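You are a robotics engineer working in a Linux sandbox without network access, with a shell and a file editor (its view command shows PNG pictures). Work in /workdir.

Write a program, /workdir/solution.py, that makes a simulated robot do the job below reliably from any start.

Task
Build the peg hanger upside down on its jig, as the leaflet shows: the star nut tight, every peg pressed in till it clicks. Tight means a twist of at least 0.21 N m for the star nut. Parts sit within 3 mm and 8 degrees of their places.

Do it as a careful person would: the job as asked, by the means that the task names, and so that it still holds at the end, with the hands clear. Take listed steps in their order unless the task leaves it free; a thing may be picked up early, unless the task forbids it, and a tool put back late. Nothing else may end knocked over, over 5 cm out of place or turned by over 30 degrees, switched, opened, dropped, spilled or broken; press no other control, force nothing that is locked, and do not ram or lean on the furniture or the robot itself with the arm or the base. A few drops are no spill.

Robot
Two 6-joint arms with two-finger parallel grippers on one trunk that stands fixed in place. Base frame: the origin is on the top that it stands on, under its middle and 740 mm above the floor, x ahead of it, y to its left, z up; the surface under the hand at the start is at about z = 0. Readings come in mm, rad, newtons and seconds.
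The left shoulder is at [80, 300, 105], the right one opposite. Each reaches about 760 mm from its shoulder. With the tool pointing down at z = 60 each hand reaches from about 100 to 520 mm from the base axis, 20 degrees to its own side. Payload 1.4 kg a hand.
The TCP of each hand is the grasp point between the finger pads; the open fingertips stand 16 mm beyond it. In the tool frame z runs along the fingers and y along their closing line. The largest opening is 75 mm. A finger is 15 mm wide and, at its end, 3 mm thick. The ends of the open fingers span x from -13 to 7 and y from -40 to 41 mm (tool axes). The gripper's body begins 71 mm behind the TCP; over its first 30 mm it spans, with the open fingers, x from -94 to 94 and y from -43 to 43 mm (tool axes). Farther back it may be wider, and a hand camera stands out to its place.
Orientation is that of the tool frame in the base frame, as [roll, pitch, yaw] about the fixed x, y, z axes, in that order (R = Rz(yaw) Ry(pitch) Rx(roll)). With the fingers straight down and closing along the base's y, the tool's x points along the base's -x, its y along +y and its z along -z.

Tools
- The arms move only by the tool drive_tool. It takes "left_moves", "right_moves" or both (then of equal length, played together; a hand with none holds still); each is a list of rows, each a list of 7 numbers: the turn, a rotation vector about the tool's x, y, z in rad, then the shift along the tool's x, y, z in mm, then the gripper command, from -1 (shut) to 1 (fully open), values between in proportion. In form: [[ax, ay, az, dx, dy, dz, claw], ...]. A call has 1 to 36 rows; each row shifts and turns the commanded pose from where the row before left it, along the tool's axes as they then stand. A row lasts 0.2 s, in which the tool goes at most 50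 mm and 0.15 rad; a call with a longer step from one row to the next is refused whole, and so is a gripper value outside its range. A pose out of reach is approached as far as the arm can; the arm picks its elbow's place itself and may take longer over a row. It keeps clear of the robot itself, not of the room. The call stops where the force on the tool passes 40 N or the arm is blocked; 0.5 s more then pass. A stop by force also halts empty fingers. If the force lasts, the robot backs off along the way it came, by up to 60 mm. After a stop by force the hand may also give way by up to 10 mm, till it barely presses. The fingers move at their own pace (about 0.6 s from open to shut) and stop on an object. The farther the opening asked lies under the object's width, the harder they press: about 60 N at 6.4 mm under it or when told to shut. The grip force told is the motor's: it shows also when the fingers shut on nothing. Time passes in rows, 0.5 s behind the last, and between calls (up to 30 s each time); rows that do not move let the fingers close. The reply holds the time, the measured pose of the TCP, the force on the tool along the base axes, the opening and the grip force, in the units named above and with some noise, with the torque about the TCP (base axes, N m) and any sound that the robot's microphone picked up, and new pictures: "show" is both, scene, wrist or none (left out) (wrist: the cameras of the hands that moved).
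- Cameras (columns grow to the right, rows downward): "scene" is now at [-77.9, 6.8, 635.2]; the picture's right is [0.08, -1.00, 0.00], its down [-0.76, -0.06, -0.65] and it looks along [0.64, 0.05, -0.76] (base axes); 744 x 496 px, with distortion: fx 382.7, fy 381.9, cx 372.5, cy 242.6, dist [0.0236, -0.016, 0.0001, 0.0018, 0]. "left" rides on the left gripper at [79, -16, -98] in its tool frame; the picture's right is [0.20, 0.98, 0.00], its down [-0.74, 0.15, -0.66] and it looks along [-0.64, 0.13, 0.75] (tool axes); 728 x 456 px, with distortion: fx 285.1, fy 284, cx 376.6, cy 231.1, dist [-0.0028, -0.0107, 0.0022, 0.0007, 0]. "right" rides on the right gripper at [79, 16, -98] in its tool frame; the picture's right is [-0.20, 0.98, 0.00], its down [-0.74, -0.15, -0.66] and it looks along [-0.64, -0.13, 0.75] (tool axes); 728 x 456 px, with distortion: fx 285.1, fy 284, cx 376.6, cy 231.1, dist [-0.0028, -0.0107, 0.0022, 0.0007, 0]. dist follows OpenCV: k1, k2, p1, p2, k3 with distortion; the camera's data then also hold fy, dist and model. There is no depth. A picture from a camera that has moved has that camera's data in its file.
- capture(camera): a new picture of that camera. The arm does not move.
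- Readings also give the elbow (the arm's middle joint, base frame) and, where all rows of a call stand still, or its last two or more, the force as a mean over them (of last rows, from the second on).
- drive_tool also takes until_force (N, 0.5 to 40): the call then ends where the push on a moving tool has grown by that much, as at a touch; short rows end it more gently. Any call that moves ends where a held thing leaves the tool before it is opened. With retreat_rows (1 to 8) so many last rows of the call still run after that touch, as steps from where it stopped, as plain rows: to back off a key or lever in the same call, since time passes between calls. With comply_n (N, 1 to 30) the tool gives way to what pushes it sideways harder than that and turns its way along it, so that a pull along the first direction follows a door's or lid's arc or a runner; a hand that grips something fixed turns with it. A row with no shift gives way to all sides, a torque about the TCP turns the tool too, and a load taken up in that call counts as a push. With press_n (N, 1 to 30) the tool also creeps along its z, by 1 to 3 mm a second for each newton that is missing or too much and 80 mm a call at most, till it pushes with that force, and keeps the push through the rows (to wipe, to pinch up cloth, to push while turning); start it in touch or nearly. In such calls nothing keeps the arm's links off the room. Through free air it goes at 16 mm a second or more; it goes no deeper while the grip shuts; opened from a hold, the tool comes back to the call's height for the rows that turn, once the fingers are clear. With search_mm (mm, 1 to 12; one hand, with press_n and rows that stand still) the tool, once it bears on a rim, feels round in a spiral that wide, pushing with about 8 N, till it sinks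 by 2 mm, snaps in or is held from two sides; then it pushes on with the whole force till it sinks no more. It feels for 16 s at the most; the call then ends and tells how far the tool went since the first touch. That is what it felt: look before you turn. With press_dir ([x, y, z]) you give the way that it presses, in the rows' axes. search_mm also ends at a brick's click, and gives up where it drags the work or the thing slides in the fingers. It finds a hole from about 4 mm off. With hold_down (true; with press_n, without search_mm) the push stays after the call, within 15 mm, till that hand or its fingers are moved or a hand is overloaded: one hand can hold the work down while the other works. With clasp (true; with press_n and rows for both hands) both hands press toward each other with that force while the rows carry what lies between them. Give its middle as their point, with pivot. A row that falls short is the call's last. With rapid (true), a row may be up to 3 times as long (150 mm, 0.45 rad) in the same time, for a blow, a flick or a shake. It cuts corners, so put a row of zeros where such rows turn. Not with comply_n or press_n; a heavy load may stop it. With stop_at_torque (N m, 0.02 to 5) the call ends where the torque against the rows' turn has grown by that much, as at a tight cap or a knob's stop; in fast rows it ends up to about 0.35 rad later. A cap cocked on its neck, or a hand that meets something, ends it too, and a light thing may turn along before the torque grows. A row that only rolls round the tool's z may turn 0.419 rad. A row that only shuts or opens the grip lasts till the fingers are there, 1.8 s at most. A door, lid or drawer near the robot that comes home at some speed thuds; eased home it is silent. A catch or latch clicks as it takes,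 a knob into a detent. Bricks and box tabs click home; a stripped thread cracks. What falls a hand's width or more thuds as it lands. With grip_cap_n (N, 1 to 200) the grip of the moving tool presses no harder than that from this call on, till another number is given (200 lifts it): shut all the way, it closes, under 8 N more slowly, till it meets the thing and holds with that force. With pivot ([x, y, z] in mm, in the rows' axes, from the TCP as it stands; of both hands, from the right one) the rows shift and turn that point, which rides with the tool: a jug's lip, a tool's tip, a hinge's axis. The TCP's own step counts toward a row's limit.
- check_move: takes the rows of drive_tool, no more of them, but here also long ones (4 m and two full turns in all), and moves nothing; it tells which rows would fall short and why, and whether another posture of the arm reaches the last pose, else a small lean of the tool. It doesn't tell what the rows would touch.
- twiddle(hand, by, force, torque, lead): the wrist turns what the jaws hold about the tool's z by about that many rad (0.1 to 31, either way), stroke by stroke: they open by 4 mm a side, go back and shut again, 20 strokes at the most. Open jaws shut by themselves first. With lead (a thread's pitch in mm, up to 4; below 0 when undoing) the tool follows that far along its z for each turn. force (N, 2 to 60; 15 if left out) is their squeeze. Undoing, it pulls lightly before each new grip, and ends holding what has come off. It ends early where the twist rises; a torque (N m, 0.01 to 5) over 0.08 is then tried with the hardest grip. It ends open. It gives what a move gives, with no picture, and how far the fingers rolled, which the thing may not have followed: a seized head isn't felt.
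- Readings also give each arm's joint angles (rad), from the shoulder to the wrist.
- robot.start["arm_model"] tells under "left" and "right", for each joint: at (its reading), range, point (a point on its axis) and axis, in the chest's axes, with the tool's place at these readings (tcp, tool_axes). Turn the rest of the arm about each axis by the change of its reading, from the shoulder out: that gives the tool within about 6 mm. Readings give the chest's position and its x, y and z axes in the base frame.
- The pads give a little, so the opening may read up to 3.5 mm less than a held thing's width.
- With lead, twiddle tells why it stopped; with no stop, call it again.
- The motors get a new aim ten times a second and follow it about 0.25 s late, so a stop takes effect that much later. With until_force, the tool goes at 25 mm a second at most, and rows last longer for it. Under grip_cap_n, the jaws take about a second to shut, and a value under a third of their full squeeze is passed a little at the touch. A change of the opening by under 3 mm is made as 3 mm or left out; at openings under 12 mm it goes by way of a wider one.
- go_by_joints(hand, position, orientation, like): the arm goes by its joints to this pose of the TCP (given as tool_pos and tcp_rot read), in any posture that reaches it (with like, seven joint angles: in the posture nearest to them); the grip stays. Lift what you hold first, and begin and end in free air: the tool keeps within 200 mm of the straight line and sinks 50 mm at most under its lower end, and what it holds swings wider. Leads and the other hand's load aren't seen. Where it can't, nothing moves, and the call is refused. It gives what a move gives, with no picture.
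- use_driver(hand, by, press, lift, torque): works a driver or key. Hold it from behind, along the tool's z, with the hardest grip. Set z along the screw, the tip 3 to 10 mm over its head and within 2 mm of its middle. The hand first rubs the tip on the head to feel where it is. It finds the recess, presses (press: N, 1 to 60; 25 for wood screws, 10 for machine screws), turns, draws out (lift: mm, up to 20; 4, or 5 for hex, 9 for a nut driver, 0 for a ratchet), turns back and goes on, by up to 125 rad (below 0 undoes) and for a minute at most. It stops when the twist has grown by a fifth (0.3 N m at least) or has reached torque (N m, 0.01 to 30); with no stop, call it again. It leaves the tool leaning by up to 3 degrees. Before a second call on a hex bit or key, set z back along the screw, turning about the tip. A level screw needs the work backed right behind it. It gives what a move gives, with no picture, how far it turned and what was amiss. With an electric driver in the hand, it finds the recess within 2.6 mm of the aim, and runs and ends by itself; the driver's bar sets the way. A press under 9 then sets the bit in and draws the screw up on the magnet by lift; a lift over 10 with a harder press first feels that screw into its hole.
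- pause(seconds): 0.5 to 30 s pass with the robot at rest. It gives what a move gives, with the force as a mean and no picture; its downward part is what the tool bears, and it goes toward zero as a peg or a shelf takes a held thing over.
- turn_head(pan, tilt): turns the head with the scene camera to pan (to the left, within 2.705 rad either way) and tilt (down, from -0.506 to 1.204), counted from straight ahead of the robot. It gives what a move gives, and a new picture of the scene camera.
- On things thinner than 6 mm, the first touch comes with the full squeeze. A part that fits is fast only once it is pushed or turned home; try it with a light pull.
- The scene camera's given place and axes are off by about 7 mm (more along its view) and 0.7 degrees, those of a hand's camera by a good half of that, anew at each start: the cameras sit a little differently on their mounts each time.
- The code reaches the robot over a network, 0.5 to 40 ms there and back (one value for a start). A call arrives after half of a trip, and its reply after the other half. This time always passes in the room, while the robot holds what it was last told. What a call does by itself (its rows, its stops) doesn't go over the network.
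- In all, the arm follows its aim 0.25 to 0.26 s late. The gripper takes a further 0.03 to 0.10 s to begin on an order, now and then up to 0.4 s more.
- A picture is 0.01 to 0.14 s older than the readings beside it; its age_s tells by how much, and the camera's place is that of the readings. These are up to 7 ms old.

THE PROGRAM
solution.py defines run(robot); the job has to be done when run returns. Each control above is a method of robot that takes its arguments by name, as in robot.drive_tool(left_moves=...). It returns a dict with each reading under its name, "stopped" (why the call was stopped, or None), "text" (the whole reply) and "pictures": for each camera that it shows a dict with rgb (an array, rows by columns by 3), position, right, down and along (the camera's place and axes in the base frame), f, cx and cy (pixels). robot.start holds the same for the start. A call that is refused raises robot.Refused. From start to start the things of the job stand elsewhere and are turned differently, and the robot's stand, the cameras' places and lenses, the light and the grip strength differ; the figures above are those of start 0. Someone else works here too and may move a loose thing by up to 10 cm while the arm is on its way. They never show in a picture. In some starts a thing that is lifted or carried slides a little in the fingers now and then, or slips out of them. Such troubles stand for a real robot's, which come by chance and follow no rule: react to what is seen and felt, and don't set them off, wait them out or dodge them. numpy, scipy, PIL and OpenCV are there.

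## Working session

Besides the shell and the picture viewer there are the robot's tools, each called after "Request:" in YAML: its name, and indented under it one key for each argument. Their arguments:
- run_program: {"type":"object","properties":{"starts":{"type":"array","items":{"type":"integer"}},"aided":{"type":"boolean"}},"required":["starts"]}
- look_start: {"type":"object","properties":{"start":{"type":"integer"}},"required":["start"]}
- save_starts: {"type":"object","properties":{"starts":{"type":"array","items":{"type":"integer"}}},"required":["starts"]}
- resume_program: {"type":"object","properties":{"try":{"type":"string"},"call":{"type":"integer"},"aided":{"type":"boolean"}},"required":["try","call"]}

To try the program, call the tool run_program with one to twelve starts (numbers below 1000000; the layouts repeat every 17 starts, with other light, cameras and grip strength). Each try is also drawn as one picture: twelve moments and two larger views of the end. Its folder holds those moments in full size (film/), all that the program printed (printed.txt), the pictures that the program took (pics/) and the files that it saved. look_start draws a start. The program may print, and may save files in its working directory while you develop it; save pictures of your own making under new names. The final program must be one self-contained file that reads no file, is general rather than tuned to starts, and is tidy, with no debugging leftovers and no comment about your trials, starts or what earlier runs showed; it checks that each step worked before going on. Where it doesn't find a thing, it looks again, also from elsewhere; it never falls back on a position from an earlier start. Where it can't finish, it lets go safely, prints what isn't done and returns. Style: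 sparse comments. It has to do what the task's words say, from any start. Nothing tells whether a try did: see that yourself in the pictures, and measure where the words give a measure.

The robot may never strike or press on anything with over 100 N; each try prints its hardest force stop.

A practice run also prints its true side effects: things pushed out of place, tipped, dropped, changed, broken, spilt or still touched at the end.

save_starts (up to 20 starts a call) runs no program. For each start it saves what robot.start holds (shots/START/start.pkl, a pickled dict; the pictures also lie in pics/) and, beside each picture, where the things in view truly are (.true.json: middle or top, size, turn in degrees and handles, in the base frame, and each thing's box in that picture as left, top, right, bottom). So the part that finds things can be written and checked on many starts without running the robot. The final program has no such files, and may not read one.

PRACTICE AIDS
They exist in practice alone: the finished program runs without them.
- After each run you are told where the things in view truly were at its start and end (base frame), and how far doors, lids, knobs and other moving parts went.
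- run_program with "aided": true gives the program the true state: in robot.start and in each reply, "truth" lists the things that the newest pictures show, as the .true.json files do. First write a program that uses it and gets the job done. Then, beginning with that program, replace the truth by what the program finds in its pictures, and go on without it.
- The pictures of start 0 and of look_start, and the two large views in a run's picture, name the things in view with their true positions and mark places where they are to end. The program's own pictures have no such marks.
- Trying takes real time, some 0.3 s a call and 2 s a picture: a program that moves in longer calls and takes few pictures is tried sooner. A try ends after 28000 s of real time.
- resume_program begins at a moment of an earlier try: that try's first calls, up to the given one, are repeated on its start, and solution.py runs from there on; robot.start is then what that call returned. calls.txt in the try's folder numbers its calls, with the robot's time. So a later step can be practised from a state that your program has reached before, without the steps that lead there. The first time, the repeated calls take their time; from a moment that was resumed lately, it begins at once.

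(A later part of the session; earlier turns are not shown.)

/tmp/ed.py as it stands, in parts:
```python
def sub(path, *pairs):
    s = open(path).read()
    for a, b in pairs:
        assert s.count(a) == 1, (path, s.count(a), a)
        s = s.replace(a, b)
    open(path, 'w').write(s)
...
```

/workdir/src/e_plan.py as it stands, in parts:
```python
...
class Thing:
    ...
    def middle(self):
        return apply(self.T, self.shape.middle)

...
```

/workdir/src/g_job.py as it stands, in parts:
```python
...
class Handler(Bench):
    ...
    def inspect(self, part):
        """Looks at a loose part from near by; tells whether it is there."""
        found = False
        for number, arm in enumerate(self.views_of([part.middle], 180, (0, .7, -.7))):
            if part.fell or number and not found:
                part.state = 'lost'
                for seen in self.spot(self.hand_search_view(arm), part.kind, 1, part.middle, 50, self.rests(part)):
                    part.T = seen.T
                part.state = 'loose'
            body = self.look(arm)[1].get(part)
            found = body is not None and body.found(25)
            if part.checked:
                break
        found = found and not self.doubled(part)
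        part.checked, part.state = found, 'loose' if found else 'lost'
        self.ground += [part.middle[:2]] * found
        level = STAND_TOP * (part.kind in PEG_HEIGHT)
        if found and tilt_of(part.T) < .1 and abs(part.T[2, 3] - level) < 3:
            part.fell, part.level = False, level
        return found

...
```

```bash
cd /workdir && cat src/d_arm.py; cat /tmp/ed.py; cat build.sh
```

```text
# ---------------------------------------------------------------- keeping clear

FINGER_BALLS = np.array([(x, y, z, r) for z, xs, y, r in (
    (12.5, (-8, -2.5, 3), 1.5, 3), (5, (-12, -5, 2), 2, 3.5), (-3, (-18, -9, 1), 3, 4), (-13, (-27, -18, -9, 0), 4, 5),
    (-25, (-36, -19, -2), 7, 7), (-38, (-46, -25, -4), 10, 9), (-55, (-62, -35, -7), 13, 12),
    (-70, (-80, -44, -10), 12, 15)) for x in xs], float)
PALM_BALLS = np.array([(x, y, -90, 22) for x in (-68, -20) for y in (-28, 0, 28)]
                      + [(-44, 0, -120, 36), (-44, 0, -160, 36), (-85, 0, -105, 25)], float)
CAMERA_BALL = np.array([87., -17.5, -108])


def moved_balls(T, balls):
    return np.c_[apply(T, balls[:, :3]), balls[:, 3]]


def hand_balls(hand, gap):
    """Balls that cover the gripper and its camera, in the tool's axes; the fingers come first."""
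    finger = FINGER_BALLS + [0, gap / 2, 0, 0]
    camera, root = CAMERA_BALL * [1, SIDE[hand], 1], np.array([-44., 0, -135])
    stalk = [(*(camera + k * (root - camera)), 8) for k in (.18, .3, .42, .54, .66)]
    return np.vstack([finger, finger * [1, -1, 1, 1], PALM_BALLS, [(*camera, 19)], stalk])


def arm_balls(hand, q, on_tool):
    points, axes, T = chain(hand, q)
    links = [(*(points[4] + 75 * axes[4] + k * (points[3] - points[4])), 48) for k in (-.3, .3)]
    links += [(*(points[i] + k * (points[i - 1] - points[i])), 44) for i, count in ((4, 2), (3, 5))
              for k in np.arange(count) / count]
    return np.vstack([moved_balls(T, on_tool), links])


def upper_arm_balls(hand, q):
    points = chain(hand, q)[0]
    return np.array([(*(points[1] + k * (points[2] - points[1])), 52) for k in np.linspace(-.25, 1, 8)])


def fold_gap(hand, q, gap):
    """How far the hand is from where the robot stops it short of the arm's own foot, shoulder and upper arm."""
    points, axes, T = chain(hand, q)
    side = np.array([(-3, gap / 2 - 3, -2, 14), (0, gap / 2 + 17, -54, 10), (-41, gap / 2 - 15, -61, 42), (-83, 32, -72, 15), (-3, 35, -70, 10)])
    balls = moved_balls(T, np.vstack([side, side * [1, -1, 1, 1], (85, -18 * SIDE[hand], -112, 15)]))
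    along, ahead = unit(points[2] - points[1]), np.cross(axes[1], UP)
    body = [BASE[hand] + (0, y, 42) for y in (-69, 69)] + [points[1] - 6 * ahead - 5 * UP]
    body += [points[1] + s * along + x * np.cross(axes[1], along) for x, s in ((4, 35), (-13, 68), (0, 120), (0, 170))]
    return np.min(norm(balls[:, None, :3] - body) - balls[:, 3:] - [43, 43, 52, 42, 51, 46, 46])


def stretch_gap(q):
    """How much farther the wrist could get from the shoulder."""
    return (UPPER + FORE) * (np.cos((Q_LOW[2] + FORE_ANGLE) / 2) - np.cos((q[2] + FORE_ANGLE) / 2))


class Obstacles:
    """Tells how far balls are from each of a list of things, and (last) from the table and the robot."""

    def __init__(self, things, balls=()):
        groups = [[(thing.T @ T, size) for T, size in thing.shape.blocks] for thing in things]
        groups.append([(pose((0, 0, -500)), (5000, 5000, 500, 0)), (pose((-30, 0, 350)), (70, 70, 350, 70))]
                      + [(pose(base + 70 * UP), (58, 58, 70, 58)) for base in BASE.values()]
                      + [(pose(ball[:3]), (ball[3],) * 4) for ball in balls])
        self.starts = np.cumsum([0] + [len(group) for group in groups[:-1]])
        self.frames = np.array([inv(T)[:3] for group in groups for T, _ in group])
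        self.sizes = np.array([size for group in groups for _, size in group], float)

    def gaps(self, balls):
        X = np.abs(self.frames[:, :, :3] @ balls[:, :3].T + self.frames[:, :, 3:])
        half_x, half_y, half_z, corner = self.sizes.T[:, :, None]
        dx, dy, dz = X[:, 0] - half_x + corner, X[:, 1] - half_y + corner, X[:, 2] - half_z
        level = np.hypot(np.maximum(dx, 0), np.maximum(dy, 0)) + np.minimum(np.maximum(dx, dy), 0) - corner
        gap = np.hypot(np.maximum(level, 0), np.maximum(dz, 0)) + np.minimum(np.maximum(level, dz), 0)
        return np.minimum.reduceat((gap - balls[:, 3]).min(1), self.starts)


# ---------------------------------------------------------------- calibration

class Calibration:
    """A Kalman filter for what lies between readings and truth. For each arm: the joints' offsets, their sag,
    their play (which changes as the arm moves) and the camera's seat; and a level shift of all that is on the table."""
    PLAY = np.array([2, 2.5, 2.5, 3, 3, 3]) * 1e-3
    SPREAD = np.r_[np.array([.8, .9, .9, 3, 2, 2]) * DEG, 0, 1.5e-5, 2e-5, 4e-5, 4e-5, 4e-5, PLAY, 4, 4, 7, [.5 * DEG] * 3]
    FIRST = {'left': 0, 'right': 24}

    def __init__(self):
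        self.x = np.zeros(51)
        self.P = np.diag(np.r_[self.SPREAD, self.SPREAD, 9, 9, 1.2 * DEG] ** 2)
        self.last = {}

    def slopes(self, hand, q):
        levers = jacobian(hand, q, apply(forward(hand, q), [-35, 0, -100]))[2] + [0, 250, 220, 40, 0, 0]
        return np.hstack([np.eye(6), np.diag(levers), np.eye(6)])

    def joint_errors(self, hand, q):
        k = self.FIRST[hand]
        return self.slopes(hand, q) @ self.x[k:k + 18]

    def seat(self, hand):
        k = self.FIRST[hand]
        return self.x[k + 18:k + 24]

    def moved_to(self, hand, q):
        keep = np.exp(-norm(q - self.last.get(hand, q)) / 0.6 - 0.03)
        self.last[hand] = q
        play = self.FIRST[hand] + np.arange(12, 18)
        self.x[play] *= keep
        self.P[play] *= keep
        self.P[:, play] *= keep
        self.P[play, play] += (1 - keep ** 2) * self.PLAY ** 2

    def seat_slopes(self, hand):
        J = np.zeros((6, 51))
        J[:, self.FIRST[hand] + 18:self.FIRST[hand] + 24] = np.eye(6)
        return J

    def camera_slopes(self, hand, q, camera, centre):
        """How the state moves the camera, in its own axes, against the things on the table."""
        J, own = self.seat_slopes(hand), np.kron(np.eye(2), camera[:3, :3].T)
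        k = self.FIRST[hand]
        J[:, k:k + 18] = own @ jacobian(hand, q, camera[:3, 3]) @ self.slopes(hand, q)
        J[:, 48:] = -own @ np.array([np.eye(6)[0], np.eye(6)[1], np.r_[np.cross(UP, camera[:3, 3] - centre), UP]]).T
        return J

    def spread(self, J):
        return J @ self.P @ J.T + np.diag([.15] * 3 + [.03 * DEG] * 3) ** 2

    def learn(self, J, change, cov):
        """Takes in a fit that began with the spread of J, moved the camera by change and left it cov.
        Returns the level shift (x, y, yaw) that is due for the things on the table."""
        before = self.spread(J)
        gain = self.P @ J.T @ np.linalg.inv(before)
        self.x += gain @ change
        self.P -= gain @ (before - cov) @ gain.T
        shift, self.x[48:] = self.x[48:].copy(), 0
        return shift


# ---------------------------------------------------------------- moving an arm

class Trouble(Exception):
    """A step did not go as planned."""


def read_pose(reply, hand):
    return pose(reply[hand + '_tool_pos'], Rotation.from_euler('xyz', reply[hand + '_tcp_rot']).as_matrix())


def fell_short(reply):
    return bool(reply['stopped']) or 'out of reach' in reply['text']


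class Arm:
    """Moves one arm. Joint angles and poses are the true ones, as far as the calibration knows them."""
    WIDEST, MOST_LEAD = 75., np.array([4, 4, 5, .03, .03, .03])

    def __init__(self, link, calibration, hand):
        self.link, self.calibration, self.hand = link, calibration, hand
        self.aim = self.wanted = self.reading
        self.claw = 2 * min(self.gap / self.WIDEST, 1) - 1
        self.camera_seat = inv(read_pose(link.reply, hand)) @ View(link.reply['pictures'][hand]).T
        self.held = self.hold = None
        self.cut_short = False

    @property
    def reading(self):
        return inverse(self.hand, read_pose(self.link.reply, self.hand))

    @property
    def q(self):
        return self.reading + self.calibration.joint_errors(self.hand, self.reading)

    @property
    def T(self):
        return self.pose_at(self.reading)

    def pose_at(self, reading):
        return forward(self.hand, reading + self.calibration.joint_errors(self.hand, reading))

    @property
    def gap(self):
        return self.link.reply[self.hand + '_finger_gap']

    @property
    def mount(self):
        return nudged(self.camera_seat, self.calibration.seat(self.hand))

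    def as_read(self, q):
        return q - self.calibration.joint_errors(self.hand, q - self.calibration.joint_errors(self.hand, q))

    def room(self, q, gap=None):
        """About how far these joint angles are from a limit, from full stretch, or from folding the arm into itself."""
        k = Calibration.FIRST[self.hand]
        q = q - self.calibration.x[k:k + 6]
        room = joint_room(q)
        return room if room < 0 else min(room, stretch_gap(q) / 100, fold_gap(self.hand, q, gap or self.gap) / 150)

    def holds_at(self, T):
        """Notes where the held part lies in the tool's axes. The pads lie flat on two faces of a peg."""
        turn = wrap(np.arctan2(T[1, 1], T[1, 0]), np.pi / 2) if self.held.kind in PEG_HEIGHT else 0
        self.hold = T @ upright(0, 0, 0, turn)

    def on_tool(self, gap=None):
        balls = hand_balls(self.hand, self.gap if gap is None else gap)
        return balls if self.held is None else np.vstack([balls, moved_balls(self.hold, self.held.shape.balls)])

    def balls(self):
        return np.vstack([arm_balls(self.hand, self.q, self.on_tool()), upper_arm_balls(self.hand, self.q)])

    def fingers(self):
        return [Body(FINGERS[side], inv(self.mount) @ pose((0, side * self.gap / 2, 0)), held=True) for side in FINGERS]

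    def play(self, aims, **options):
        """Commands the joint readings in aims, one a row."""
        reply = self.link.reply
        for first in range(0, len(aims), 36):
            poses, rows = [forward(self.hand, self.aim)], []
            for q in aims[first:first + 36]:
                step = offset(poses[-1], forward(self.hand, q))
                step[:3] = step[:3].round(1)  # the robot takes shifts in tenths of a mm
                poses.append(nudged(poses[-1], step))
                rows.append([*np.roll(step, 3).tolist(), self.claw])
            reply = self.link.call('drive_tool', **{self.hand + '_moves': rows}, **options)
            short = re.search(r'out of reach\D*(\d+)', reply['text'])
            self.aim = self.wanted = self.reading if reply['stopped'] else inverse(self.hand, poses[int(short[1]) if short else -1])
            if fell_short(reply):
                self.cut_short = True
                break
        if self.held and ('left the tool' in reply['text'] or self.gap < 5):
            part, self.held = self.held, None
            part.T, part.state, part.fell = self.T @ self.hold, 'lost', True
            raise Trouble(f'the {name_of(part.kind)} slipped out of the {self.hand} hand')
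        return reply

    def rows_to(self, path, step):
        """Rows of at most step mm along a path of joint readings."""
        aims, last = [], self.aim
        for q in path:
            between = [forward(self.hand, last + k * (q - last)) for k in np.linspace(0, 1, 7)]
            moves = np.array([offset(A, B) for A, B in zip(between, between[1:])])
            count = int(6 * max(norm(moves[:, :3]).max() / step, norm(moves[:, 3:]).max() / min(.13, step / 120))) + 1
            aims += [last + (q - last) * (k + 1) / count for k in range(count)]
            last = q
        return aims

    def follow(self, path, step=35., **options):
        if any(q is None or joint_room(self.as_read(q)) < 0.003 for q in path):
            raise Trouble(f'out of the {self.hand} arm\'s reach')
        reply = self.play(self.rows_to(map(self.as_read, path), step), **options)
        if fell_short(reply):
            raise Trouble(f'the {self.hand} arm was stopped on its way')
        return reply

    def straight(self, goal):
        start = self.T
        count = int(norm(goal[:3, 3] - start[:3, 3]) / 12) + 1
        return [inverse(self.hand, pose(start[:3, 3] + (goal - start)[:3, 3] * k, blend(start, goal, k)[:3, :3]))
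                for k in np.arange(1, count + 1) / count]

    def slide(self, goal, step=12., **options):
        return self.follow(self.straight(goal), step, **options)

    def track(self, goal, gain=.6, upward=1.):
        """A small step to a goal. The command leads by more, the more the steps before fell short."""
        wanted, aimed, now = (forward(self.hand, q) for q in (self.wanted, self.aim, self.reading))
        lead = apart(wanted, aimed) + gain * apart(now, wanted) * [1, 1, upward, 1, 1, 1]
        lead = np.clip(lead, -self.MOST_LEAD, self.MOST_LEAD)
        reply = self.follow([inverse(self.hand, pose(goal[:3, 3] + lead[:3], rotmat(lead[3:]) @ goal[:3, :3]))], 8)
        self.wanted = self.as_read(inverse(self.hand, goal))
        return reply

    def settle(self, goal, tolerance, point=(0, 0, 0), tries=6):
        """Steps till the point (tool axes) lies within tolerance of its goal; half of a miss in height counts."""
        for _ in range(tries):
            if norm((apply(self.T, point) - apply(goal, point)) * [1, 1, .5]) < tolerance:
                return True
            self.track(goal, .8)
        return False

    def open(self, gap):
        self.claw = float(np.clip(2 * gap / self.WIDEST - 1, -1, 1))
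        return self.play([self.aim])

    def shut(self, force=200):
        self.claw = -1.
        return self.play([self.aim] * 2, grip_cap_n=force)

    def sync(self):
        """After a stop the robot's command is not known exactly; this sets it to where the hand is."""
        reading, reply = self.reading, self.link.reply
        self.link.call('go_by_joints', hand=self.hand, position=reply[self.hand + '_tool_pos'], orientation=reply[self.hand + '_tcp_rot'])
        self.aim, self.wanted, self.cut_short = reading, reading, False

    def lifted(self, q, z, inward=0.):
        """Joint angles with the TCP raised to z and drawn in; it leans and moves outward as far as that takes."""
        T, least = forward(self.hand, q), min(0.05, self.room(q) - 1e-6)
        out, rise = unit((T[:3, 3] - BASE[self.hand]) * [1, 1, 0]), max(z - T[2, 3], 0)
        for slope, pitch in itertools.product((0, .3, .6), np.arange(0, 70, 2) * DEG):
            point = T[:3, 3] + UP * rise + out * (slope * rise - inward)
            higher = inverse(self.hand, pose(point, rotmat(np.cross(out, UP) * pitch) @ T[:3, :3]))
            if self.room(higher) > least:
                return higher
        return None


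class Link:
    """The robot, and its newest readings."""

    def __init__(self, robot):
        self.robot, self.reply = robot, robot.start

    def call(self, tool, **arguments):
        try:
            reply = getattr(self.robot, tool)(**arguments)
        except self.robot.Refused as refusal:
            raise Trouble(f'{tool} was refused: {refusal}') from refusal
        if 'left_tool_pos' in reply:
            self.reply = reply
        return reply
def sub(path, *pairs):
    s = open(path).read()
    for a, b in pairs:
        assert s.count(a) == 1, (path, s.count(a), a)
        s = s.replace(a, b)
    open(path, 'w').write(s)
def cut(path, a, b, new):
    s = open(path).read(); i = s.index(a); j = s.index(b, i) if b else len(s)
    open(path, 'w').write(s[:i] + new + s[j:])
#!/bin/bash
# build.sh [experiment.py]
cd /workdir
if [ -n "$1" ]; then cat src/*.py dev/trace.py "$1" > solution.py; else cat src/*.py > solution.py; fi
python -c "compile(open('/workdir/solution.py').read(),'s','exec')"
```

```bash
cd /workdir && cat src/f_eyes.py
```

```text
# ---------------------------------------------------------------- keeping track of the table

def slack_of(T, shift, height, tilt, turn):
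    """The covariance, in its own axes, of a pose that may be off by so much sideways, upward, in tilt and in yaw."""
    R = np.kron(np.eye(2), T[:3, :3].T)
    return R @ np.diag([shift, shift, height, tilt, tilt, turn]) ** 2 @ R.T


def body_of(thing):
    if thing.state == 'fixed':
        return Body(thing.shape, thing.resting)
    if thing.state == 'placed':
        slacks = dict(hub=(.7, .05, .001, .02), bar=(.7, .2, .002, .02), disc=(.7, .3, .005, .01), nut=(.7, .5, .01, .15))
        slack = slacks.get(thing.kind, (.6, .5, .02, .05))
    else:
        slack = (6, 3, .1, .15) if thing.fell else (5, .2, .02, .2) if thing.kind in PEG_HEIGHT else (6, .15, .002, .15)
    return Body(thing.shape, thing.resting, slack_of(thing.resting, *slack))


def turned_round(thing):
    """The other poses that look much like the thing's from afar."""
    if thing.kind == 'bar' or 1 < tilt_of(thing.T) < 2:
        return [pose(thing.middle * [2, 2, 0], rz(np.pi)) @ thing.T]
    turns = dict(nut=(20, 40), disc=(), stand=()).get(thing.kind, (90,))
    return [thing.T @ upright(0, 0, 0, turn * DEG) for turn in turns]


def refitted(view, thing, poses, blockers):
    """The thing's body as fitted from each of some rough poses, the best first."""
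    like, results = copy.copy(thing), []
    for like.T in poses:
        trials = [body_of(like)]
        if thing.state == 'loose' and thing.kind != 'stand':
            trials.append(body_of(like))
            centre_on_colour(view, trials[1])
        if thing.state == 'loose' and thing.kind == 'bar':
            trials += [Body(thing.shape, trials[0].T @ upright(x, 0), trials[0].slack) for x in (-12, 12)]
        for body in trials:
            fit(view, [body], (14, 8, 4, 3), blockers, steady=True)
        results.append(max(trials, key=lambda body: body.support))
    return sorted(results, key=lambda body: -body.support)


PEG_CORE = np.array([(0, 0, 5), (4, 4, 15), (-4, 4, 15), (4, -4, 15), (-4, -4, 15), (0, 0, 30), (0, 0, 43)])


class Bench:
    """The arms, the things on the table, and the looking that keeps both known."""

    def __init__(self, robot):
        self.link, self.calibration = Link(robot), Calibration()
        self.arms = [Arm(self.link, self.calibration, hand) for hand in HANDS]
        self.things, self.holes, self.ground, self.busy = [], [], [], None

    def all(self, kind, state=None):
        return [t for t in self.things if t.kind == kind and state in (None, t.state)]

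    def standing(self, *but):
        return [t for t in self.things if t.state not in ('held', 'lost') and t not in but]

    def other(self, arm):
        return self.arms[1 - self.arms.index(arm)]

    def obstacles(self, arm, *but):
        return Obstacles(self.standing(*but), self.other(arm).balls())

    @property
    def hub(self):
        return self.all('hub')[0].T

    @property
    def jig(self):
        return self.all('jig')[0].T

    def on_table(self, point, margin=10.):
        """Whether a point lies among the places where things have stood."""
        return np.max(ConvexHull(self.ground).equations @ [point[0], point[1], 1]) < margin

    def go(self, arm, q):
        if q is None:
            raise Trouble('out of reach')
        if arm.cut_short:
            arm.sync()
        arm.follow(*route(arm, q, self.obstacles(arm)))

    def park(self, arm, outward=25):
        for turn in (0, 20, -20, 40):
            heading = SIDE[arm.hand] * (outward + turn) * DEG
            q = inverse(arm.hand, pose(BASE[arm.hand] + rz(heading) @ [240, 0, 250], pointing(heading, 30 * DEG)))
            if Obstacles(self.standing()).gaps(arm_balls(arm.hand, q, arm.on_tool())).min() > 20:
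                break
        if np.abs(q - arm.q).max() > 0.15:
            self.go(arm, q)

    def take_turn(self, arm):
        self.park(self.other(arm))

    # -------- the head's camera

    def scene_view(self, picture):
        view = View(picture)
        view.expect(view.T, np.diag([10, 10, 14, .015, .015, .015]) ** 2)
        for arm in self.arms:
            view.hide_balls(arm.balls())
        return view

    def scene_views(self):
        for pan, tilt in ((0, .87), (.5, .87), (-.5, .87), (0, 1.15), (1., .95), (-1., .95)):
            yield self.scene_view(self.link.call('turn_head', pan=pan, tilt=tilt)['pictures']['scene'])

    def hub_in(self, view, near, within, yaws):
        """The pose of the hub, as the view's camera is thought to stand, and the better pose of the camera."""
        given, best = view.T, (0, None, None)
        plates = search(view, view.colour('teal'), SHAPES['disc'], pose(UP * (PLATE_Z - 8)), near, within, 3, [0.])
        for T, yaw in itertools.product(plates, yaws):
            hub = upright(*T[:2, 3], 0, yaw)
            bodies = [Body(SHAPES[kind], hub) for kind in ('hub', 'jig')]
            up, middle = given[2, :3], apply(inv(given), hub[:3, 3])
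            level = np.array([np.r_[6 * given[0, :3], 0, 0, 0], np.r_[6 * given[1, :3], 0, 0, 0], .12 * np.r_[np.cross(middle, up), up]])
            trial = copy.copy(view)
            trial.expect(given, level.T @ level + view.spread)
            score = fit(trial, bodies, (8, 4, 3) if middle[2] > 450 else (20, 12, 6, 3))
            if score > best[0] and bodies[0].found(30) and bodies[1].support > .4:
                best = score, hub, trial.T
        return best[1:]

    def find_jig(self):
        for view in itertools.chain([self.scene_view(self.link.reply['pictures']['scene'])], self.scene_views()):
            hub, camera = self.hub_in(view, np.array([330, 0]), 420, np.arange(0, 90, 10) * DEG)
            if hub is not None:
                seen = view.T @ inv(camera) @ hub
                seen = upright(*apply(seen, UP * PLATE_Z)[:2], 0, yaw_of(seen))
                self.things = [Thing('hub', seen, 'fixed'), Thing('jig', seen, 'fixed')]
                view.T = seen @ inv(hub) @ camera
                return self.find_leaflet(view)
        raise Trouble('the hub and its jig are not to be seen')

    def find_leaflet(self, view):
        inside = [(0, y, z) for y in np.linspace(-195, 195, 7) for z in np.linspace(15, 282, 5)]
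        outside = [(0, y, z) for y in np.linspace(-200, 200, 7) for z in (-20, 317)]
        outside += [(0, y, z) for y in (-230, 230) for z in np.linspace(10, 290, 6)]
        grid = np.array(list(itertools.product(np.arange(-48, 401., 16), np.arange(-400, 401., 16), [0])))
        places, yaws = grid[norm(grid) > 140] + self.hub[:3, 3], np.arange(-85, 86, 5) * DEG
        scores = pattern_scores(view, view.colour('white'), apply(SHEET, inside), apply(SHEET, outside), places, yaws)
        for T, _ in best_places(scores, places, yaws, 50, 1, .25):
            body = Body(SHAPES['leaflet'], T, slack_of(T, 10, .3, .002, .05))
            fit(view, [body], blockers=[Body(SHAPES['jig'], self.hub)], steady=True)
            self.things = [t for t in self.things if t.kind != 'leaflet'] + [Thing('leaflet', body.T, 'fixed')]

    def overviews(self, parkings):
        """The head's views, lined up with what is known, with the arms parked at each of some headings."""
        for outward in parkings:
            for arm in self.arms:
                self.park(arm, outward)
            for view in self.scene_views():
                known = [t for t in self.standing() if t.state == 'placed' or t.checked or t.kind in ('hub', 'jig')]
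                fit(view, [Body(t.shape, t.T) for t in known], (12, 6, 3))
                yield view

    def spot(self, view, kind, count, near, within, rests=(np.eye(4),)):
        """Up to count parts of a kind that the view shows and that are not known yet."""
        shape, found, obstacles = SHAPES[kind], [], Obstacles(self.standing())
        known = [Body(t.shape, t.T) for t in self.standing()]
        taken = view.covered_by([b for b in known if b.shape.colour == shape.colour and b.shape is not SHAPES['leaflet']], 1)
        image = np.maximum(view.colour(shape.colour) * ~taken, UNSEEN * view.covered_by(known))
        for rest in rests:
            yaws = np.arange(0, 360 if kind == 'bar' or abs(rest[2, 2]) < .9 else 1, 5) * DEG
            for T in search(view, image, shape, rest, near, within, count + 4, yaws):
                guess = Thing(kind, T)
                under = np.r_[guess.middle[:2], apply(T, shape.corners)[:, 2].min() - 3, 0]
                for T in [T] + turned_round(guess) if obstacles.gaps(under[None]).min() < 4 else []:
                    body = Body(shape, T, slack_of(T, 6, .15, .002, .15))
                    if kind != 'bar':
                        centre_on_colour(view, body)
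                    fit(view, [body], (8, 4, 3), known, steady=True)
                    if body.found(10):
                        found.append(body)
        kept = []
        for body in sorted(found, key=lambda b: -b.support * b.seen ** .3):
            thing = Thing(kind, body.T)
            thing.level = 0.
            balls = moved_balls(body.T, shape.balls[shape.balls[:, 2] > 0] * [1, 1, 1, 0])
            if len(kept) < count and Obstacles([t for t in self.standing() + kept if t.kind != 'jig']).gaps(balls).min() > -1:
                kept.append(thing)
        return kept

    def find_stand(self, view):
        """The stand and its nine pegs, from the grid of the pegs' colours."""
        colours = np.max([view.colour(c) for c in PEG_HEIGHT], 0) * ~view.covered_by([body_of(t) for t in self.all('leaflet')], 3)
        places = coloured_places(view, colours, STAND_TOP + 25, 3., self.hub[:3, 3], 520)
        inside = np.vstack([hole + PEG_CORE - UP * (STAND_TOP + 25) for hole in STAND_HOLES])
        yaws = np.arange(0, 90, 2) * DEG
        if not len(places):
            return
        scores = pattern_scores(view, colours, inside, np.zeros((0, 3)), places, yaws)
        for T, _ in best_places(scores, places, yaws, 20, 1, .7):
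            stand = Thing('stand', shifted(T, -UP * T[2, 3]))
            poses = [stand.T @ pose(hole) for hole in STAND_HOLES]
            axes = view.project(np.array([apply(P, np.outer(np.linspace(12, 44, 9), UP)) for P in poses]))
            kinds = ['yellow'] * 4 + ['red'] * 4 + ['green']
            match = np.array([sample(view.colour(kind), axes).mean(1) for kind in kinds])
            if view.shows(axes).mean() > .7:
                pairs = list(zip(*linear_sum_assignment(-match)))
                self.things += [stand] + [Thing(kinds[i], poses[j]) for i, j in pairs]
                self.holes = [(STEM_RADIUS[kinds[i]], STAND_HOLES[j]) for i, j in pairs]

    def follow_stand(self, view):
        """Finds the stand again by the pegs that are left in it."""
        stand = self.all('stand')[0]
        pegs = [t for t in self.things if t.in_stand]
        free = ~view.covered_by([body_of(t) for t in self.things if t.kind == 'leaflet' or t.base], 3)
        places, turns = grid_round(stand.T[:3, 3], 141, 3, 0), np.arange(-48, 49, 3) * DEG
        yaws = yaw_of(stand.T) + turns
        scores = np.mean([pattern_scores(view, view.colour(peg.kind) * free, apply(inv(stand.T) @ peg.T, PEG_CORE), np.zeros((0, 3)),
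                                         places, yaws) for peg in pegs], 0) - .4 * np.abs(turns)
        for T, _ in best_places(scores, places, yaws, 20, 1, .7):
            move = T @ inv(stand.T)
            for thing in pegs + [stand]:
                thing.T, thing.state, thing.checked = move @ thing.T, 'loose', False
            return True
        return False

    def survey(self):
        wanted = {kind: count for kind, count in COUNT.items() if kind not in PEG_HEIGHT}
        for number, view in enumerate(self.overviews((25, 60, -10))):
            if number == 0:
                self.find_leaflet(view)
            if not self.all('stand'):
                self.find_stand(view)
            for kind, count in wanted.items():
                if len(self.all(kind)) < count:
                    self.things += self.spot(view, kind, count - len(self.all(kind)), self.hub[:3, 3], 600)
            if self.all('stand') and all(len(self.all(kind)) == count for kind, count in wanted.items()):
                break
        if not self.all('stand'):
            raise Trouble('the stand with the pegs is not to be seen')
        self.ground = [t.middle[:2] for t in self.things if t.kind not in ('bar', 'nut')] + [base[:2] for base in BASE.values()]
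        for kind, count in wanted.items():
            likely = np.mean([t.middle for t in self.all(kind) or self.all('hub')], 0)
            self.things += [Thing(kind, upright(*likely[:2]), 'lost') for _ in range(count - len(self.all(kind)))]

    # -------- the hands' cameras

    def learn(self, J, view):
        x, y, yaw = self.calibration.learn(J, offset(view.expected, view.T), view.cov)
        if self.things:
            middle = pose(self.jig[:3, 3])
            for thing in self.things:
                thing.T = middle @ upright(x, y, 0, yaw) @ inv(middle) @ thing.T

    def fit_fingers(self, arm, view):
        """Finds the camera's seat from the outline of the open fingers."""
        J, best = self.calibration.seat_slopes(arm.hand), (0, None)
        spread = self.calibration.spread(J)
        for guess in itertools.product(*[(0, -5, 5) if spread[0, 0] > 4 else (0,)] * 2, [0]):
            trial = copy.copy(view)
            trial.expect(arm.mount, spread)
            trial.T = nudged(trial.T, np.r_[guess, 0, 0, 0])
            bodies = [Body(FINGERS[side], pose((0, side * arm.gap / 2, 0))) for side in FINGERS]
            score = fit(trial, bodies, (14, 8, 4, 3))
            if score > best[0] and min(b.support for b in bodies) > .65:
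                best = score, trial
        if best[1]:
            best[1].cov = np.linalg.inv(np.linalg.inv(spread) * .8 + np.linalg.inv(best[1].cov) * .2)
            self.learn(J, best[1])

    def hand_view(self, arm, fingers=False):
        view = View(self.link.call('capture', camera=arm.hand)['pictures'][arm.hand])
        self.calibration.moved_to(arm.hand, arm.reading)
        if fingers:
            self.fit_fingers(arm, view)
        view.slopes = self.calibration.camera_slopes(arm.hand, arm.reading, arm.T @ arm.mount, self.jig[:3, 3])
        view.expect(arm.T @ arm.mount, self.calibration.spread(view.slopes))
        view.hidden = view.covered_by(arm.fingers(), 3)
        view.hidden[-45:] = True
        return view

    def calibrate(self, arm):
        """Looks at the hub from several sides."""
        self.take_turn(arm)
        arm.open(Arm.WIDEST)
        good = 0
        for swing, distance in ((0, 230), (45, 185), (-45, 185), (20, 270), (-20, 200), (0, 300)):
            _, q = viewpoint(arm, apply(self.hub, UP * PLATE_Z), self.obstacles(arm), distance, swing * DEG, 35)
            if q is None:
                continue
            self.go(arm, q)
            view = self.hand_view(arm, fingers=True)
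            if not good:
                hub, camera = self.hub_in(view, self.hub[:3, 3], 70, yaw_of(self.hub) + np.array([0, -.06, .06]))
                if hub is None:
                    continue
                view.T = self.hub @ inv(hub) @ camera
            bodies = [Body(t.shape, t.T) for t in self.things if t.kind in ('hub', 'jig')]
            fit(view, bodies, (16, 8, 4, 3) if good else (4, 3), self.blockers(view, 'hub', 'jig'))
            if bodies[0].found() and bodies[1].found():
                self.learn(view.slopes, view)
                good += 1
            if good == 3:
                break
        if not good:
            raise Trouble(f'the {arm.hand} hand does not see the hub')

    def in_view(self, view):
        near = []
        for thing in self.standing():
            X = apply(inv(view.T) @ thing.T, thing.shape.points[::25])
            if thing.kind != 'leaflet' and np.any((X[:, 2] > 15) & (norm(X) < 420) & view.shows(view.pixels(X))):
                near.append(thing)
        return near

    def blockers(self, view, *but):
        return [Body(t.shape, t.T) for t in self.in_view(view) if t.kind not in but]

    def held_body(self, arm, hold, slack):
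        """The held part as a body; the slack is given in the tool's axes."""
        R = np.kron(np.eye(2), hold[:3, :3].T)
        R[5] *= .2 if arm.held.kind in PEG_HEIGHT else 1
        body = Body(arm.held.shape, inv(arm.mount) @ hold, R @ np.diag(slack) ** 2 @ R.T, held=True)
        x, _, z = apply(hold, body.shape.points).T
        body.weight = body.weight * np.where((z < 0) & (x < 12), .25, 1)  # in the fingers' shadow
        return body

    def look(self, arm, hold_slack=None):
        """Takes a picture with the hand and brings up to date what it shows. Returns the view and each thing's body."""
        view = self.hand_view(arm)
        bodies = {thing: body_of(thing) for thing in self.in_view(view)}
        if arm.held:
            bodies[arm.held] = self.held_body(arm, arm.hold, hold_slack or [1, .5, 1, .015, .03, .015])
        for thing, body in bodies.items():
            if thing.state == 'loose' and not thing.checked:
                bodies[thing] = self.tell_apart(view, thing, [b for b in bodies.values() if b is not body])
        if not bodies:
            return view, bodies
        fit(view, list(bodies.values()), (9, 5, 3))
        good = [body for body in bodies.values() if body.found(4)]
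        if not good:
            return view, bodies
        fit(view, good, (3,), [body for body in bodies.values() if body not in good])
        self.learn(view.slopes, view)
        follow = arm.T @ arm.mount @ inv(view.T)
        for thing, body in bodies.items():
            if body.found() and body.held:
                arm.holds_at(arm.mount @ body.T)
            elif body.found(25) and body.slack is not None:
                thing.T = follow @ body.T
            elif body.seen > 40 and body.slack is not None and not body.held:
                bodies[thing] = self.look_harder(view, thing, [b for b in bodies.values() if b is not body])
                thing.T = follow @ bodies[thing].T if bodies[thing].found() else thing.T
        for peg in self.things:
            if peg.base:
                peg.T = peg.base[0].T @ peg.base[1]
        return view, bodies

    def look_harder(self, view, thing, blockers):
        """The body of a thing that may have been nudged or turned a little."""
        turns = (-.05, .05, 0) if thing.kind == 'bar' else (-.3, .3, 0) if thing.kind in PEG_HEIGHT else (0,)
        best = refitted(view, thing, [thing.resting @ upright(0, 0, 0, turn) for turn in turns], blockers)[0]
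        best.support *= best.support > .62
        return best

    def tell_apart(self, view, thing, blockers):
        """The body of a thing in whichever of its like poses fits the view best."""
        trials = refitted(view, thing, [thing.T] + turned_round(thing), blockers)
        lead = trials[0].support - trials[-1].support
        thing.checked = trials[0].found(60) and (thing.kind in ('disc', 'nut', 'stand') or lead > 0.03)
        return trials[0]
```

```bash
cd /workdir && python - <<'E'
import sys; sys.path.insert(0,'/tmp')
from ed import *
sub('src/g_job.py', ("        self.ground += [part.middle[:2]] * found\n", "        if found:\n            self.ground.append(part.middle[:2])\n"))
sub('src/d_arm.py', ("    side = np.array([(-3, gap / 2 - 3, -2, 14), (0, gap / 2 + 17, -54, 10), (-41, gap / 2 - 15, -61, 42), (-83, 32, -72, 15), (-3, 35, -70, 10)])\n",
"    side = np.array([(-3, gap / 2 - 3, -2, 14), (0, gap / 2 + 17, -54, 10), (-41, gap / 2 - 15, -61, 42),\n                     (-83, 32, -72, 15), (-3, 35, -70, 10)])\n"))
E
ls runs | tail -15; ls -la runs/032_113* | head -20; cat dev/tr.sh; cat dev/trace.py; cat dev/full.py
```

```text
030_start87
030_start90
030_start96
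031_start0
031_start1
032_start102
032_start105
032_start107
032_start110
032_start112
032_start113
032_start114
032_start117
032_start118
032_start87
#!/bin/bash
# tr.sh run [lo hi]
awk -F'[][]' -v lo=${2:-0} -v hi=${3:-99999} '$2>=lo && $2<=hi' /workdir/runs/$1/trace.txt | egrep -v "track miss|look#|settle|hold moved|^\[[0-9]+\] +\. " | cut -c1-${W:-230}


# ======== development harness (not part of the final program) ========
import pickle, time, os, traceback
np.set_printoptions(suppress=True, linewidth=200, precision=1, floatmode='fixed')
LOG = open('trace.txt', 'w'); LOOKS = []; CALLS = []; T0 = time.time(); NCALL = [0]
def say(*a):
    print(f'[{NCALL[0]}]', *a, file=LOG, flush=True)
def _wrap(cls, name, before=None, after=None):
    f = getattr(cls, name)
    def g(self, *a, **k):
        if before: before(self, *a, **k)
        r = f(self, *a, **k)
        if after: after(self, r, *a, **k)
        return r
    setattr(cls, name, g)
_call = Link.call
def _traced(self, tool, **kw):
    r = _call(self, tool, **kw); NCALL[0] += 1
    CALLS.append((tool, kw, {k: v for k, v in r.items() if k != 'pictures'}))
    r.pop('truth', None)
    extra = [l for l in r['text'].split('\n') if l and not re.match(r'(left|right)_|t:|chest|head|(left|right) joints', l)]
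    if (extra and tool not in ('capture', 'turn_head')) or r['stopped']: say('   ', tool, r['stopped'], extra)
    return r
Link.call = _traced
def _after_look(self, r, arm, *a, **k):
    view, bodies = r
    say(f'look#{len(LOOKS)}', arm.hand[0], 'cam', offset(view.expected, view.T) * [1, 1, 1, 57, 57, 57],
        ' '.join(f"{t.kind[:2]}{'*' if b.held else ''}:{b.support:.2f}/{b.seen:.0f}" for t, b in bodies.items() if b.seen > 8))
    if arm.held in bodies:
        b = bodies[arm.held]; M = arm.mount
        A, B = M @ b.expected, M @ b.T
        say('      hold moved (tool axes)', B[:3, 3] - A[:3, 3], rotvec(B[:3, :3] @ A[:3, :3].T) * 57, 'part at', (inv(self.hub) @ arm.T @ arm.hold)[:3, 3], rotvec((inv(self.hub) @ arm.T @ arm.hold)[:3, :3]) * 57.3)
    LOOKS.append(dict(n=NCALL[0], hand=arm.hand, rgb=view.rgb.astype(np.uint8), K=view.K, dist=view.dist, T=view.T, expected=view.expected, spread=view.spread, hidden=np.packbits(view.hidden),
        bodies=[(t.kind, t.state, b.T, b.expected, b.slack, b.held, b.support, b.seen) for t, b in bodies.items()], mount=arm.mount, gap=arm.gap, hub=self.hub))
_wrap(Bench, 'look', after=_after_look)
def _after_settle(self, r, goal, tol, point=(0, 0, 0), *a, **k):
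    say('   settle', r, 'miss', apply(self.T, point) - apply(goal, point), 'lag', (self.aim - self.reading) * 1000)
_wrap(Arm, 'settle', after=_after_settle)
def _after_track(self, r, goal, *a, **k):
    say('      track miss', apart(goal, self.T) * [1, 1, 1, 57, 57, 57], 'lead', apart(forward(self.hand, self.wanted), forward(self.hand, self.aim))[:3], 'F', np.array(r[self.hand + '_force']))
_wrap(Arm, 'track', after=_after_track)
_wrap(Arm, 'shut', after=lambda s, r, *a, **k: say('   . shut', s.gap, r[s.hand + '_grasp_force']))
def _cal(s, r, arm):
    k = Calibration.FIRST[arm.hand]; x = s.calibration.x
    say('calibrated', arm.hand, x[k:k + 6] * 57.3, x[k + 18:k + 24] * [1, 1, 1, 57, 57, 57], 'hub', s.hub[:2, 3], round(yaw_of(s.hub) * 57.3, 1))
_wrap(Bench, 'calibrate', after=_cal)
def _where(t): return f'{t.kind}{t.T[:3, 3].round().astype(int).tolist()}{yaw_of(t.T) * 57.3:.0f}' + (f'/tilt{tilt_of(t.T) * 57.3:.0f}' if tilt_of(t.T) > .05 else '')
_wrap(Bench, 'survey', after=lambda s, r: say('survey', *[_where(t) + '?' * (t.state == 'lost') for t in s.things]))
_wrap(Job, 'pick', before=lambda s, arm, part, g: say('PICK', arm.hand, _where(part), 'lean', round(g.lean * 57.3), 'w', g.width, 'at', g.T[:3, 3], 'heading', round(yaw_of(pose(R=g.T[:3, :3] @ FLIP)) * 57.3), f'real {time.time() - T0:.0f}'))
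for _n in ('seek', 'make_way', 'drag', 'straighten'):
    _wrap(Job, _n, before=lambda s, part, *a, _n=_n: say(_n.upper(), _where(part), 'fell' * bool(part.fell)), after=lambda s, r, part, *a, _n=_n: say(_n, 'ends', r, _where(part)))
_wrap(Job, 'inspect', after=lambda s, r, part: say('   . inspect', r, _where(part)))
_wrap(Job, 'follow_stand', after=lambda s, r, v: say('follow_stand', r, _where(s.all('stand')[0])))
_wrap(Job, 'put_down', before=lambda s, arm, T: say('PUT DOWN', T[:3, 3], round(yaw_of(T) * 57.3), round(tilt_of(T) * 57.3)))
_wrap(Job, 'feel_in', after=lambda s, r, arm, T: say('   feel_in left', round(r, 1)))
_wrap(Spanner, 'stroke', after=lambda s, r, push: say('   . stroke', r, 'h', round(s.height, 1), 'twist', s.twist(s.job.link.reply), 'push', push))
_wrap(Spanner, '__init__', after=lambda s, r, job: say('SPANNER', s.arm.hand, round(s.lean * 57.3), round(s.first * 57.3), round(s.last * 57.3), 'h', round(s.height, 1)))
_wrap(Spanner, 'screw', after=lambda s, r, h: assembly(s.job, f'screwed {r} {s.height:.1f}'))
_wrap(Job, 'square', before=lambda s, arm: assembly(s, f'to square {s.askew() * 57.3:.2f}'), after=lambda s, r, arm: assembly(s, f'squared {s.askew() * 57.3:.2f}'))
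_wrap(Job, 'look_over', after=lambda s, r: assembly(s, f'looked over {s.askew() * 57.3:.2f}'))
_init = Trouble.__init__
def _trouble(self, *a): say('TROUBLE', *a); _init(self, *a)
Trouble.__init__ = _trouble
def _pack(job, v):
    if isinstance(v, Thing): return {'$thing': job.things.index(v)}
    if isinstance(v, Arm): return {'$arm': job.arms.index(v)}
    if isinstance(v, (list, tuple)): return type(v)(_pack(job, x) for x in v)
    return v
def _unpack(job, v):
    if isinstance(v, dict) and '$thing' in v: return job.things[v['$thing']]
    if isinstance(v, dict) and '$arm' in v: return job.arms[v['$arm']]
    if isinstance(v, (list, tuple)): return type(v)(_unpack(job, x) for x in v)
    return v
def checkpoint(job, name):
    P = lambda o, *but: {k: _pack(job, v) for k, v in vars(o).items() if k not in but}
    state = dict(things=[P(t, 'shape') for t in job.things], cal=vars(job.calibration), arms=[P(a, 'link', 'calibration') for a in job.arms], n=NCALL[0],
        rest=P(job, 'things', 'arms', 'link', 'calibration'), reply={k: v for k, v in job.link.reply.items() if k != 'pictures'})
    pickle.dump(state, open(f'cp_{NCALL[0]:04d}_{name}.pkl', 'wb'))
def restore(robot, path, pause=True):
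    state = pickle.load(open('/workdir/runs/' + path, 'rb'))
    class Fake: start = {**state['reply'], 'pictures': pickle.load(open('/workdir/shots/0/start.pkl', 'rb'))['pictures']}
    job = Job(Fake); job.link.robot = robot
    job.things = [Thing(d['kind'], d['T']) for d in state['things']]
    for o, d in [*zip(job.things, state['things']), *zip(job.arms, state['arms']), (job, state['rest'])]:
        vars(o).update({k: _unpack(job, v) for k, v in d.items()})
    vars(job.calibration).update(state['cal'])
    NCALL[0] = state['n']
    return job
def _before_advance(job):
    holder = any(a.held for a in job.arms)
    checkpoint(job, job.left_to_do()[0] + '_held' * holder)
_wrap(Job, 'advance', before=_before_advance)
def assembly(job, label=''):
    J = job.jig
    say('   ASSEMBLY', label, ' '.join(f"{t.kind[:2]}{(inv(J) @ t.T)[:3, 3] if t.kind not in PEG_HEIGHT else ''}{wrap(yaw_of(inv(J) @ t.T), np.pi / 2 if t.kind != 'nut' else np.pi / 3) * 57.3:.1f}" for t in job.things if t.state == 'placed'))
_wrap(Job, 'confirm', after=lambda s, r, arm, part, seat: say('   seated', part.kind, offset(seat, part.T) * [1, 1, 1, 57, 57, 57]))
_wrap(Job, 'finish', after=lambda s, r: (assembly(s, 'end'), checkpoint(s, 'end')) if s.things else None)
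def _tipoff(job, arm, T): return apply(arm.T, tip_of(arm)) - (T[:3, 3] + UP * (ENTRY[arm.held.kind] if arm.held.kind not in PEG_HEIGHT else 0))
_wrap(Job, 'dab', after=lambda s, r, arm, T: say('   . dab off', _tipoff(s, arm, T).round(2).tolist(), 'F', np.array(s.link.reply[arm.hand + '_force'])))
_wrap(Job, 'touch_beside', after=lambda s, r, arm, place, aside: say('   . rim off', _tipoff(s, arm, place()).round(2).tolist()))
_wrap(Job, 'press', after=lambda s, r, arm, T, most: say('   PRESS', r, 'height', round(s.height(arm, T), 1)))
def run(robot):
    try:
        experiment(robot)
    except Exception:
        say(traceback.format_exc()); print(traceback.format_exc()[-1200:])
    finally:
        pickle.dump(LOOKS, open('looks.pkl', 'wb')); pickle.dump(CALLS, open('calls.pkl', 'wb')); say(f'real {time.time() - T0:.0f}')
def whole(job):
    try:
        job.build()
    finally:
        job.finish()
def experiment(robot):
    whole(Job(robot))ls: cannot access 'runs/032_113*': No such file or directory
```

```bash
cd /workdir && sed -n 1,233p src/b_shapes.py | grep -n -i "disc\|ENTRY\|stud\|SEAT\|hub" | head -40; grep -n "disc" src/e_plan.py
```

```text
100:JIG_Z, PLATE_Z, STUD_Z, PIN_AT, PIN_HEIGHT = 88.2, 93., 139.3, 27., 12.1
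102:DISC_TOP, NUT_TOP, STEM = 17.8, 32.7, 10.
103:BAR_SEAT, DISC_SEAT, NUT_SEAT, PITCH = 93.8, 107.5, 125.1, 1.25
112:def hub_shape():
115:    s.lathe([(3.7, PLATE_Z), (3.7, STUD_Z - 1.2), (2.7, STUD_Z)], foot=.3)
117:    s.post(4, PLATE_Z, STUD_Z)
150:def disc_shape():
153:    s.lathe([(13, 4.6), (13, DISC_TOP)], foot=.5)
154:    s.hole(4.45, DISC_TOP, weight=2)
156:    s.post(13, 5, DISC_TOP)
220:SHAPES = dict(hub=hub_shape(), jig=jig_shape(), bar=bar_shape(), disc=disc_shape(), nut=nut_shape(),
231:    turns = dict(bar=[rx(k * np.pi / 2) for k in range(4)], disc=[rx(0), rx(np.pi)],
50:    if kind in ('disc', 'nut'):
51:        floor, width = (4.6, 26) if kind == 'disc' else (0, 33)
75:    points = dict(bar=[(x, 0, BAR_TOP) for x in (15, 40, 90, 105)], disc=at_level(ring(31, 12), 4.6), nut=[(0, 0, NUT_TOP)])
85:COUNT = dict(bar=4, disc=1, nut=1, yellow=4, red=4, green=1)
87:ENTRY = dict(bar=PLATE_Z + PIN_HEIGHT - BAR_SEAT, disc=STUD_Z - DISC_SEAT, nut=STUD_Z - NUT_SEAT,
```

```bash
cd /workdir && ls runs/032_start113 | head -60 | tr '\n' ' '; grep -n "TROUBLE\|PICK.*disc\|seated disc" runs/032_start113/trace.txt | cut -c1-200; sed -n 95,175p src/b_shapes.py
```

```text
calls.pkl calls.txt cp_0000_bar.pkl cp_0019_bar.pkl cp_0034_bar_held.pkl cp_0063_bar.pkl cp_0066_bar.pkl cp_0072_bar.pkl cp_0084_bar_held.pkl cp_0103_bar.pkl cp_0115_bar_held.pkl cp_0136_bar.pkl cp_0148_bar_held.pkl cp_0168_disc.pkl cp_0180_disc_held.pkl cp_0204_disc_held.pkl cp_0228_disc_held.pkl cp_0249_nut.pkl cp_0262_nut_held.pkl cp_0278_tighten.pkl cp_0483_yellow.pkl cp_0503_yellow_held.pkl cp_0535_yellow.pkl cp_0550_yellow_held.pkl cp_0595_yellow.pkl cp_0609_yellow_held.pkl cp_0641_yellow.pkl cp_0654_yellow_held.pkl cp_0688_red.pkl cp_0701_red_held.pkl cp_0733_red.pkl cp_0747_red_held.pkl cp_0781_red.pkl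 cp_0795_red_held.pkl cp_0830_red.pkl cp_0834_red.pkl cp_0847_red.pkl cp_0987_red.pkl cp_1004_red_held.pkl cp_1038_green.pkl cp_1051_green_held.pkl cp_1084_square.pkl cp_1090_end.pkl film.png printed.txt solution.py trace.txt 51:[66] TROUBLE the hanger arm is not where it was
153:[168] PICK left disc[483, 237, 0]11 lean 20 w 26 at [-2.6  1.5 23.5] heading -30 real 163
189:[203] TROUBLE the lock disc does not go down on its seat
216:[227] TROUBLE the lock disc does not go down on its seat
239:[249]    seated disc [-0.0 -0.1 -0.2 -0.2 -0.1  0.1]
711:[834] TROUBLE the red peg is not where it was
        centres = np.array([(c.min(0) + c.max(0)) / 2 for c in self.hulls])
        self.solids = np.array(planes), centres, np.array([norm(c - m).max() for c, m in zip(self.hulls, centres)])
        return self


JIG_Z, PLATE_Z, STUD_Z, PIN_AT, PIN_HEIGHT = 88.2, 93., 139.3, 27., 12.1
BAR_TOP, SOCKET_TOP, SOCKET_AT = 13.4, 17.6, {'yellow': 63.1, 'red': 123.2}
DISC_TOP, NUT_TOP, STEM = 17.8, 32.7, 10.
BAR_SEAT, DISC_SEAT, NUT_SEAT, PITCH = 93.8, 107.5, 125.1, 1.25
PEG_HEIGHT = {'yellow': 65.3, 'red': 48.7, 'green': 57.4}
PEG_WIDTH = {'yellow': 13.7, 'red': 11.75, 'green': 13.7}
STEM_RADIUS = {'yellow': 2.95, 'red': 2.2, 'green': 3.7}
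STAND_TOP = 15.
STAND_HOLES = np.array(list(itertools.product((-52, 0, 52), (-52, 0, 52), [STAND_TOP])))
QUARTERS = [upright(0, 0, 0, k * np.pi / 2) for k in range(4)]


def hub_shape():
    s = Shape('teal')
    s.lathe([(43.75, PLATE_Z - 4.6), (43.75, PLATE_Z)], foot=.3)
    s.lathe([(3.7, PLATE_Z), (3.7, STUD_Z - 1.2), (2.7, STUD_Z)], foot=.3)
    s.post(44, JIG_Z, PLATE_Z)
    s.post(4, PLATE_Z, STUD_Z)
    for T in QUARTERS:
        top = PLATE_Z + PIN_HEIGHT
        s.lathe([(2.8, PLATE_Z), (2.8, top - 1), (2, top)], (PIN_AT, 0), T, foot=.5)
        for y0, y1 in ((9.35, 12), (-12, -9.35)):
            s.prism(oblong(31.85, 41.05, y0, y1), PLATE_Z, PLATE_Z + 8.3, T, foot=.5)
        s.post(3, PLATE_Z, top, PIN_AT, T)
        s.block(32, 41, 12, PLATE_Z, PLATE_Z + 8.3, T=T)
    return s.done()


def jig_shape():
    s, askew = Shape('wood', 3), upright(0, 0, 0, np.pi / 4)
    outline = np.vstack([apply(askew @ T, [[130.4, -102.3, 0], [130.4, 102.3, 0]])[:, :2] for T in QUARTERS])
    s.prism(outline, JIG_Z - 14, JIG_Z, foot=.3, weight=.5)
    s.block(-131, 131, 131, 0, JIG_Z, 40, askew)
    for T in QUARTERS:
        s.prism(oblong(65.25, 159.9, -13.65, 13.65), JIG_Z, PLATE_Z - .15, T, foot=.3, weight=.5)
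        s.block(65, 160, 14, JIG_Z, PLATE_Z, T=T)
    return s.done()


def bar_shape():
    s = Shape('white')
    s.prism(rounded(-11.15, 135, -8, 8, 4.4, 3), 0, BAR_TOP, foot=.5)
    s.hole(3.5, BAR_TOP, weight=2)
    for colour, x in SOCKET_AT.items():
        s.lathe([(7.85, BAR_TOP), (7.85, SOCKET_TOP)], (x, 0), foot=.3)
        s.hole(STEM_RADIUS[colour] + .45, SOCKET_TOP, (x, 0), weight=2)
    s.block(-11, 135, 8, 0, SOCKET_TOP, 4)
    return s.done([(x, 0, 8, 10) for x in np.linspace(-3, 127, 12)])


def disc_shape():
    s = Shape('teal')
    s.lathe([(40, 0), (40, 4.6)], foot=.5)
    s.lathe([(13, 4.6), (13, DISC_TOP)], foot=.5)
    s.hole(4.45, DISC_TOP, weight=2)
    s.post(40, 0, 5)
    s.post(13, 5, DISC_TOP)
    return s.done([(x, y, 3, 6) for x, y in np.vstack([ring(35, 18), ring(22, 10)])] + [(0, 0, 9, 12)])


def nut_shape():
    s = Shape('white', 1.2)
    star = 16.78 + np.cos(np.arange(72) * np.pi / 6)[:, None]
    s.loft([at_level(ring(1, 72) * (star - cut), z) for cut, z in ((0, 0), (0, 19.1), (1, 20.1))], foot=.5)
    s.solid(np.vstack([at_level(ring(17.2, 6), z) for z in (0, 19.8)]))
    s.lathe([(8.95, 20.1), (8.95, NUT_TOP)], foot=.3)
    s.hole(4.15, NUT_TOP, weight=2)
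    s.post(18, 0, 20.3)
    s.post(9, 20.3, NUT_TOP)
    return s.done([(x, y, 9, 11) for x, y in ring(9, 6)] + [(0, 0, 25, 10)])


def peg_shape(colour):
    """The origin is under the flange; x stands square on the two flat faces."""
    s, height, half, r = Shape(colour, 1.2), PEG_HEIGHT[colour], PEG_WIDTH[colour] / 2, STEM_RADIUS[colour]
    side = [(y, 4.1 + k * (height - 4.1)) for y, k in ((8.8, 0), (7.5, .48), (6.2, .69), (2.35, 1))]
```

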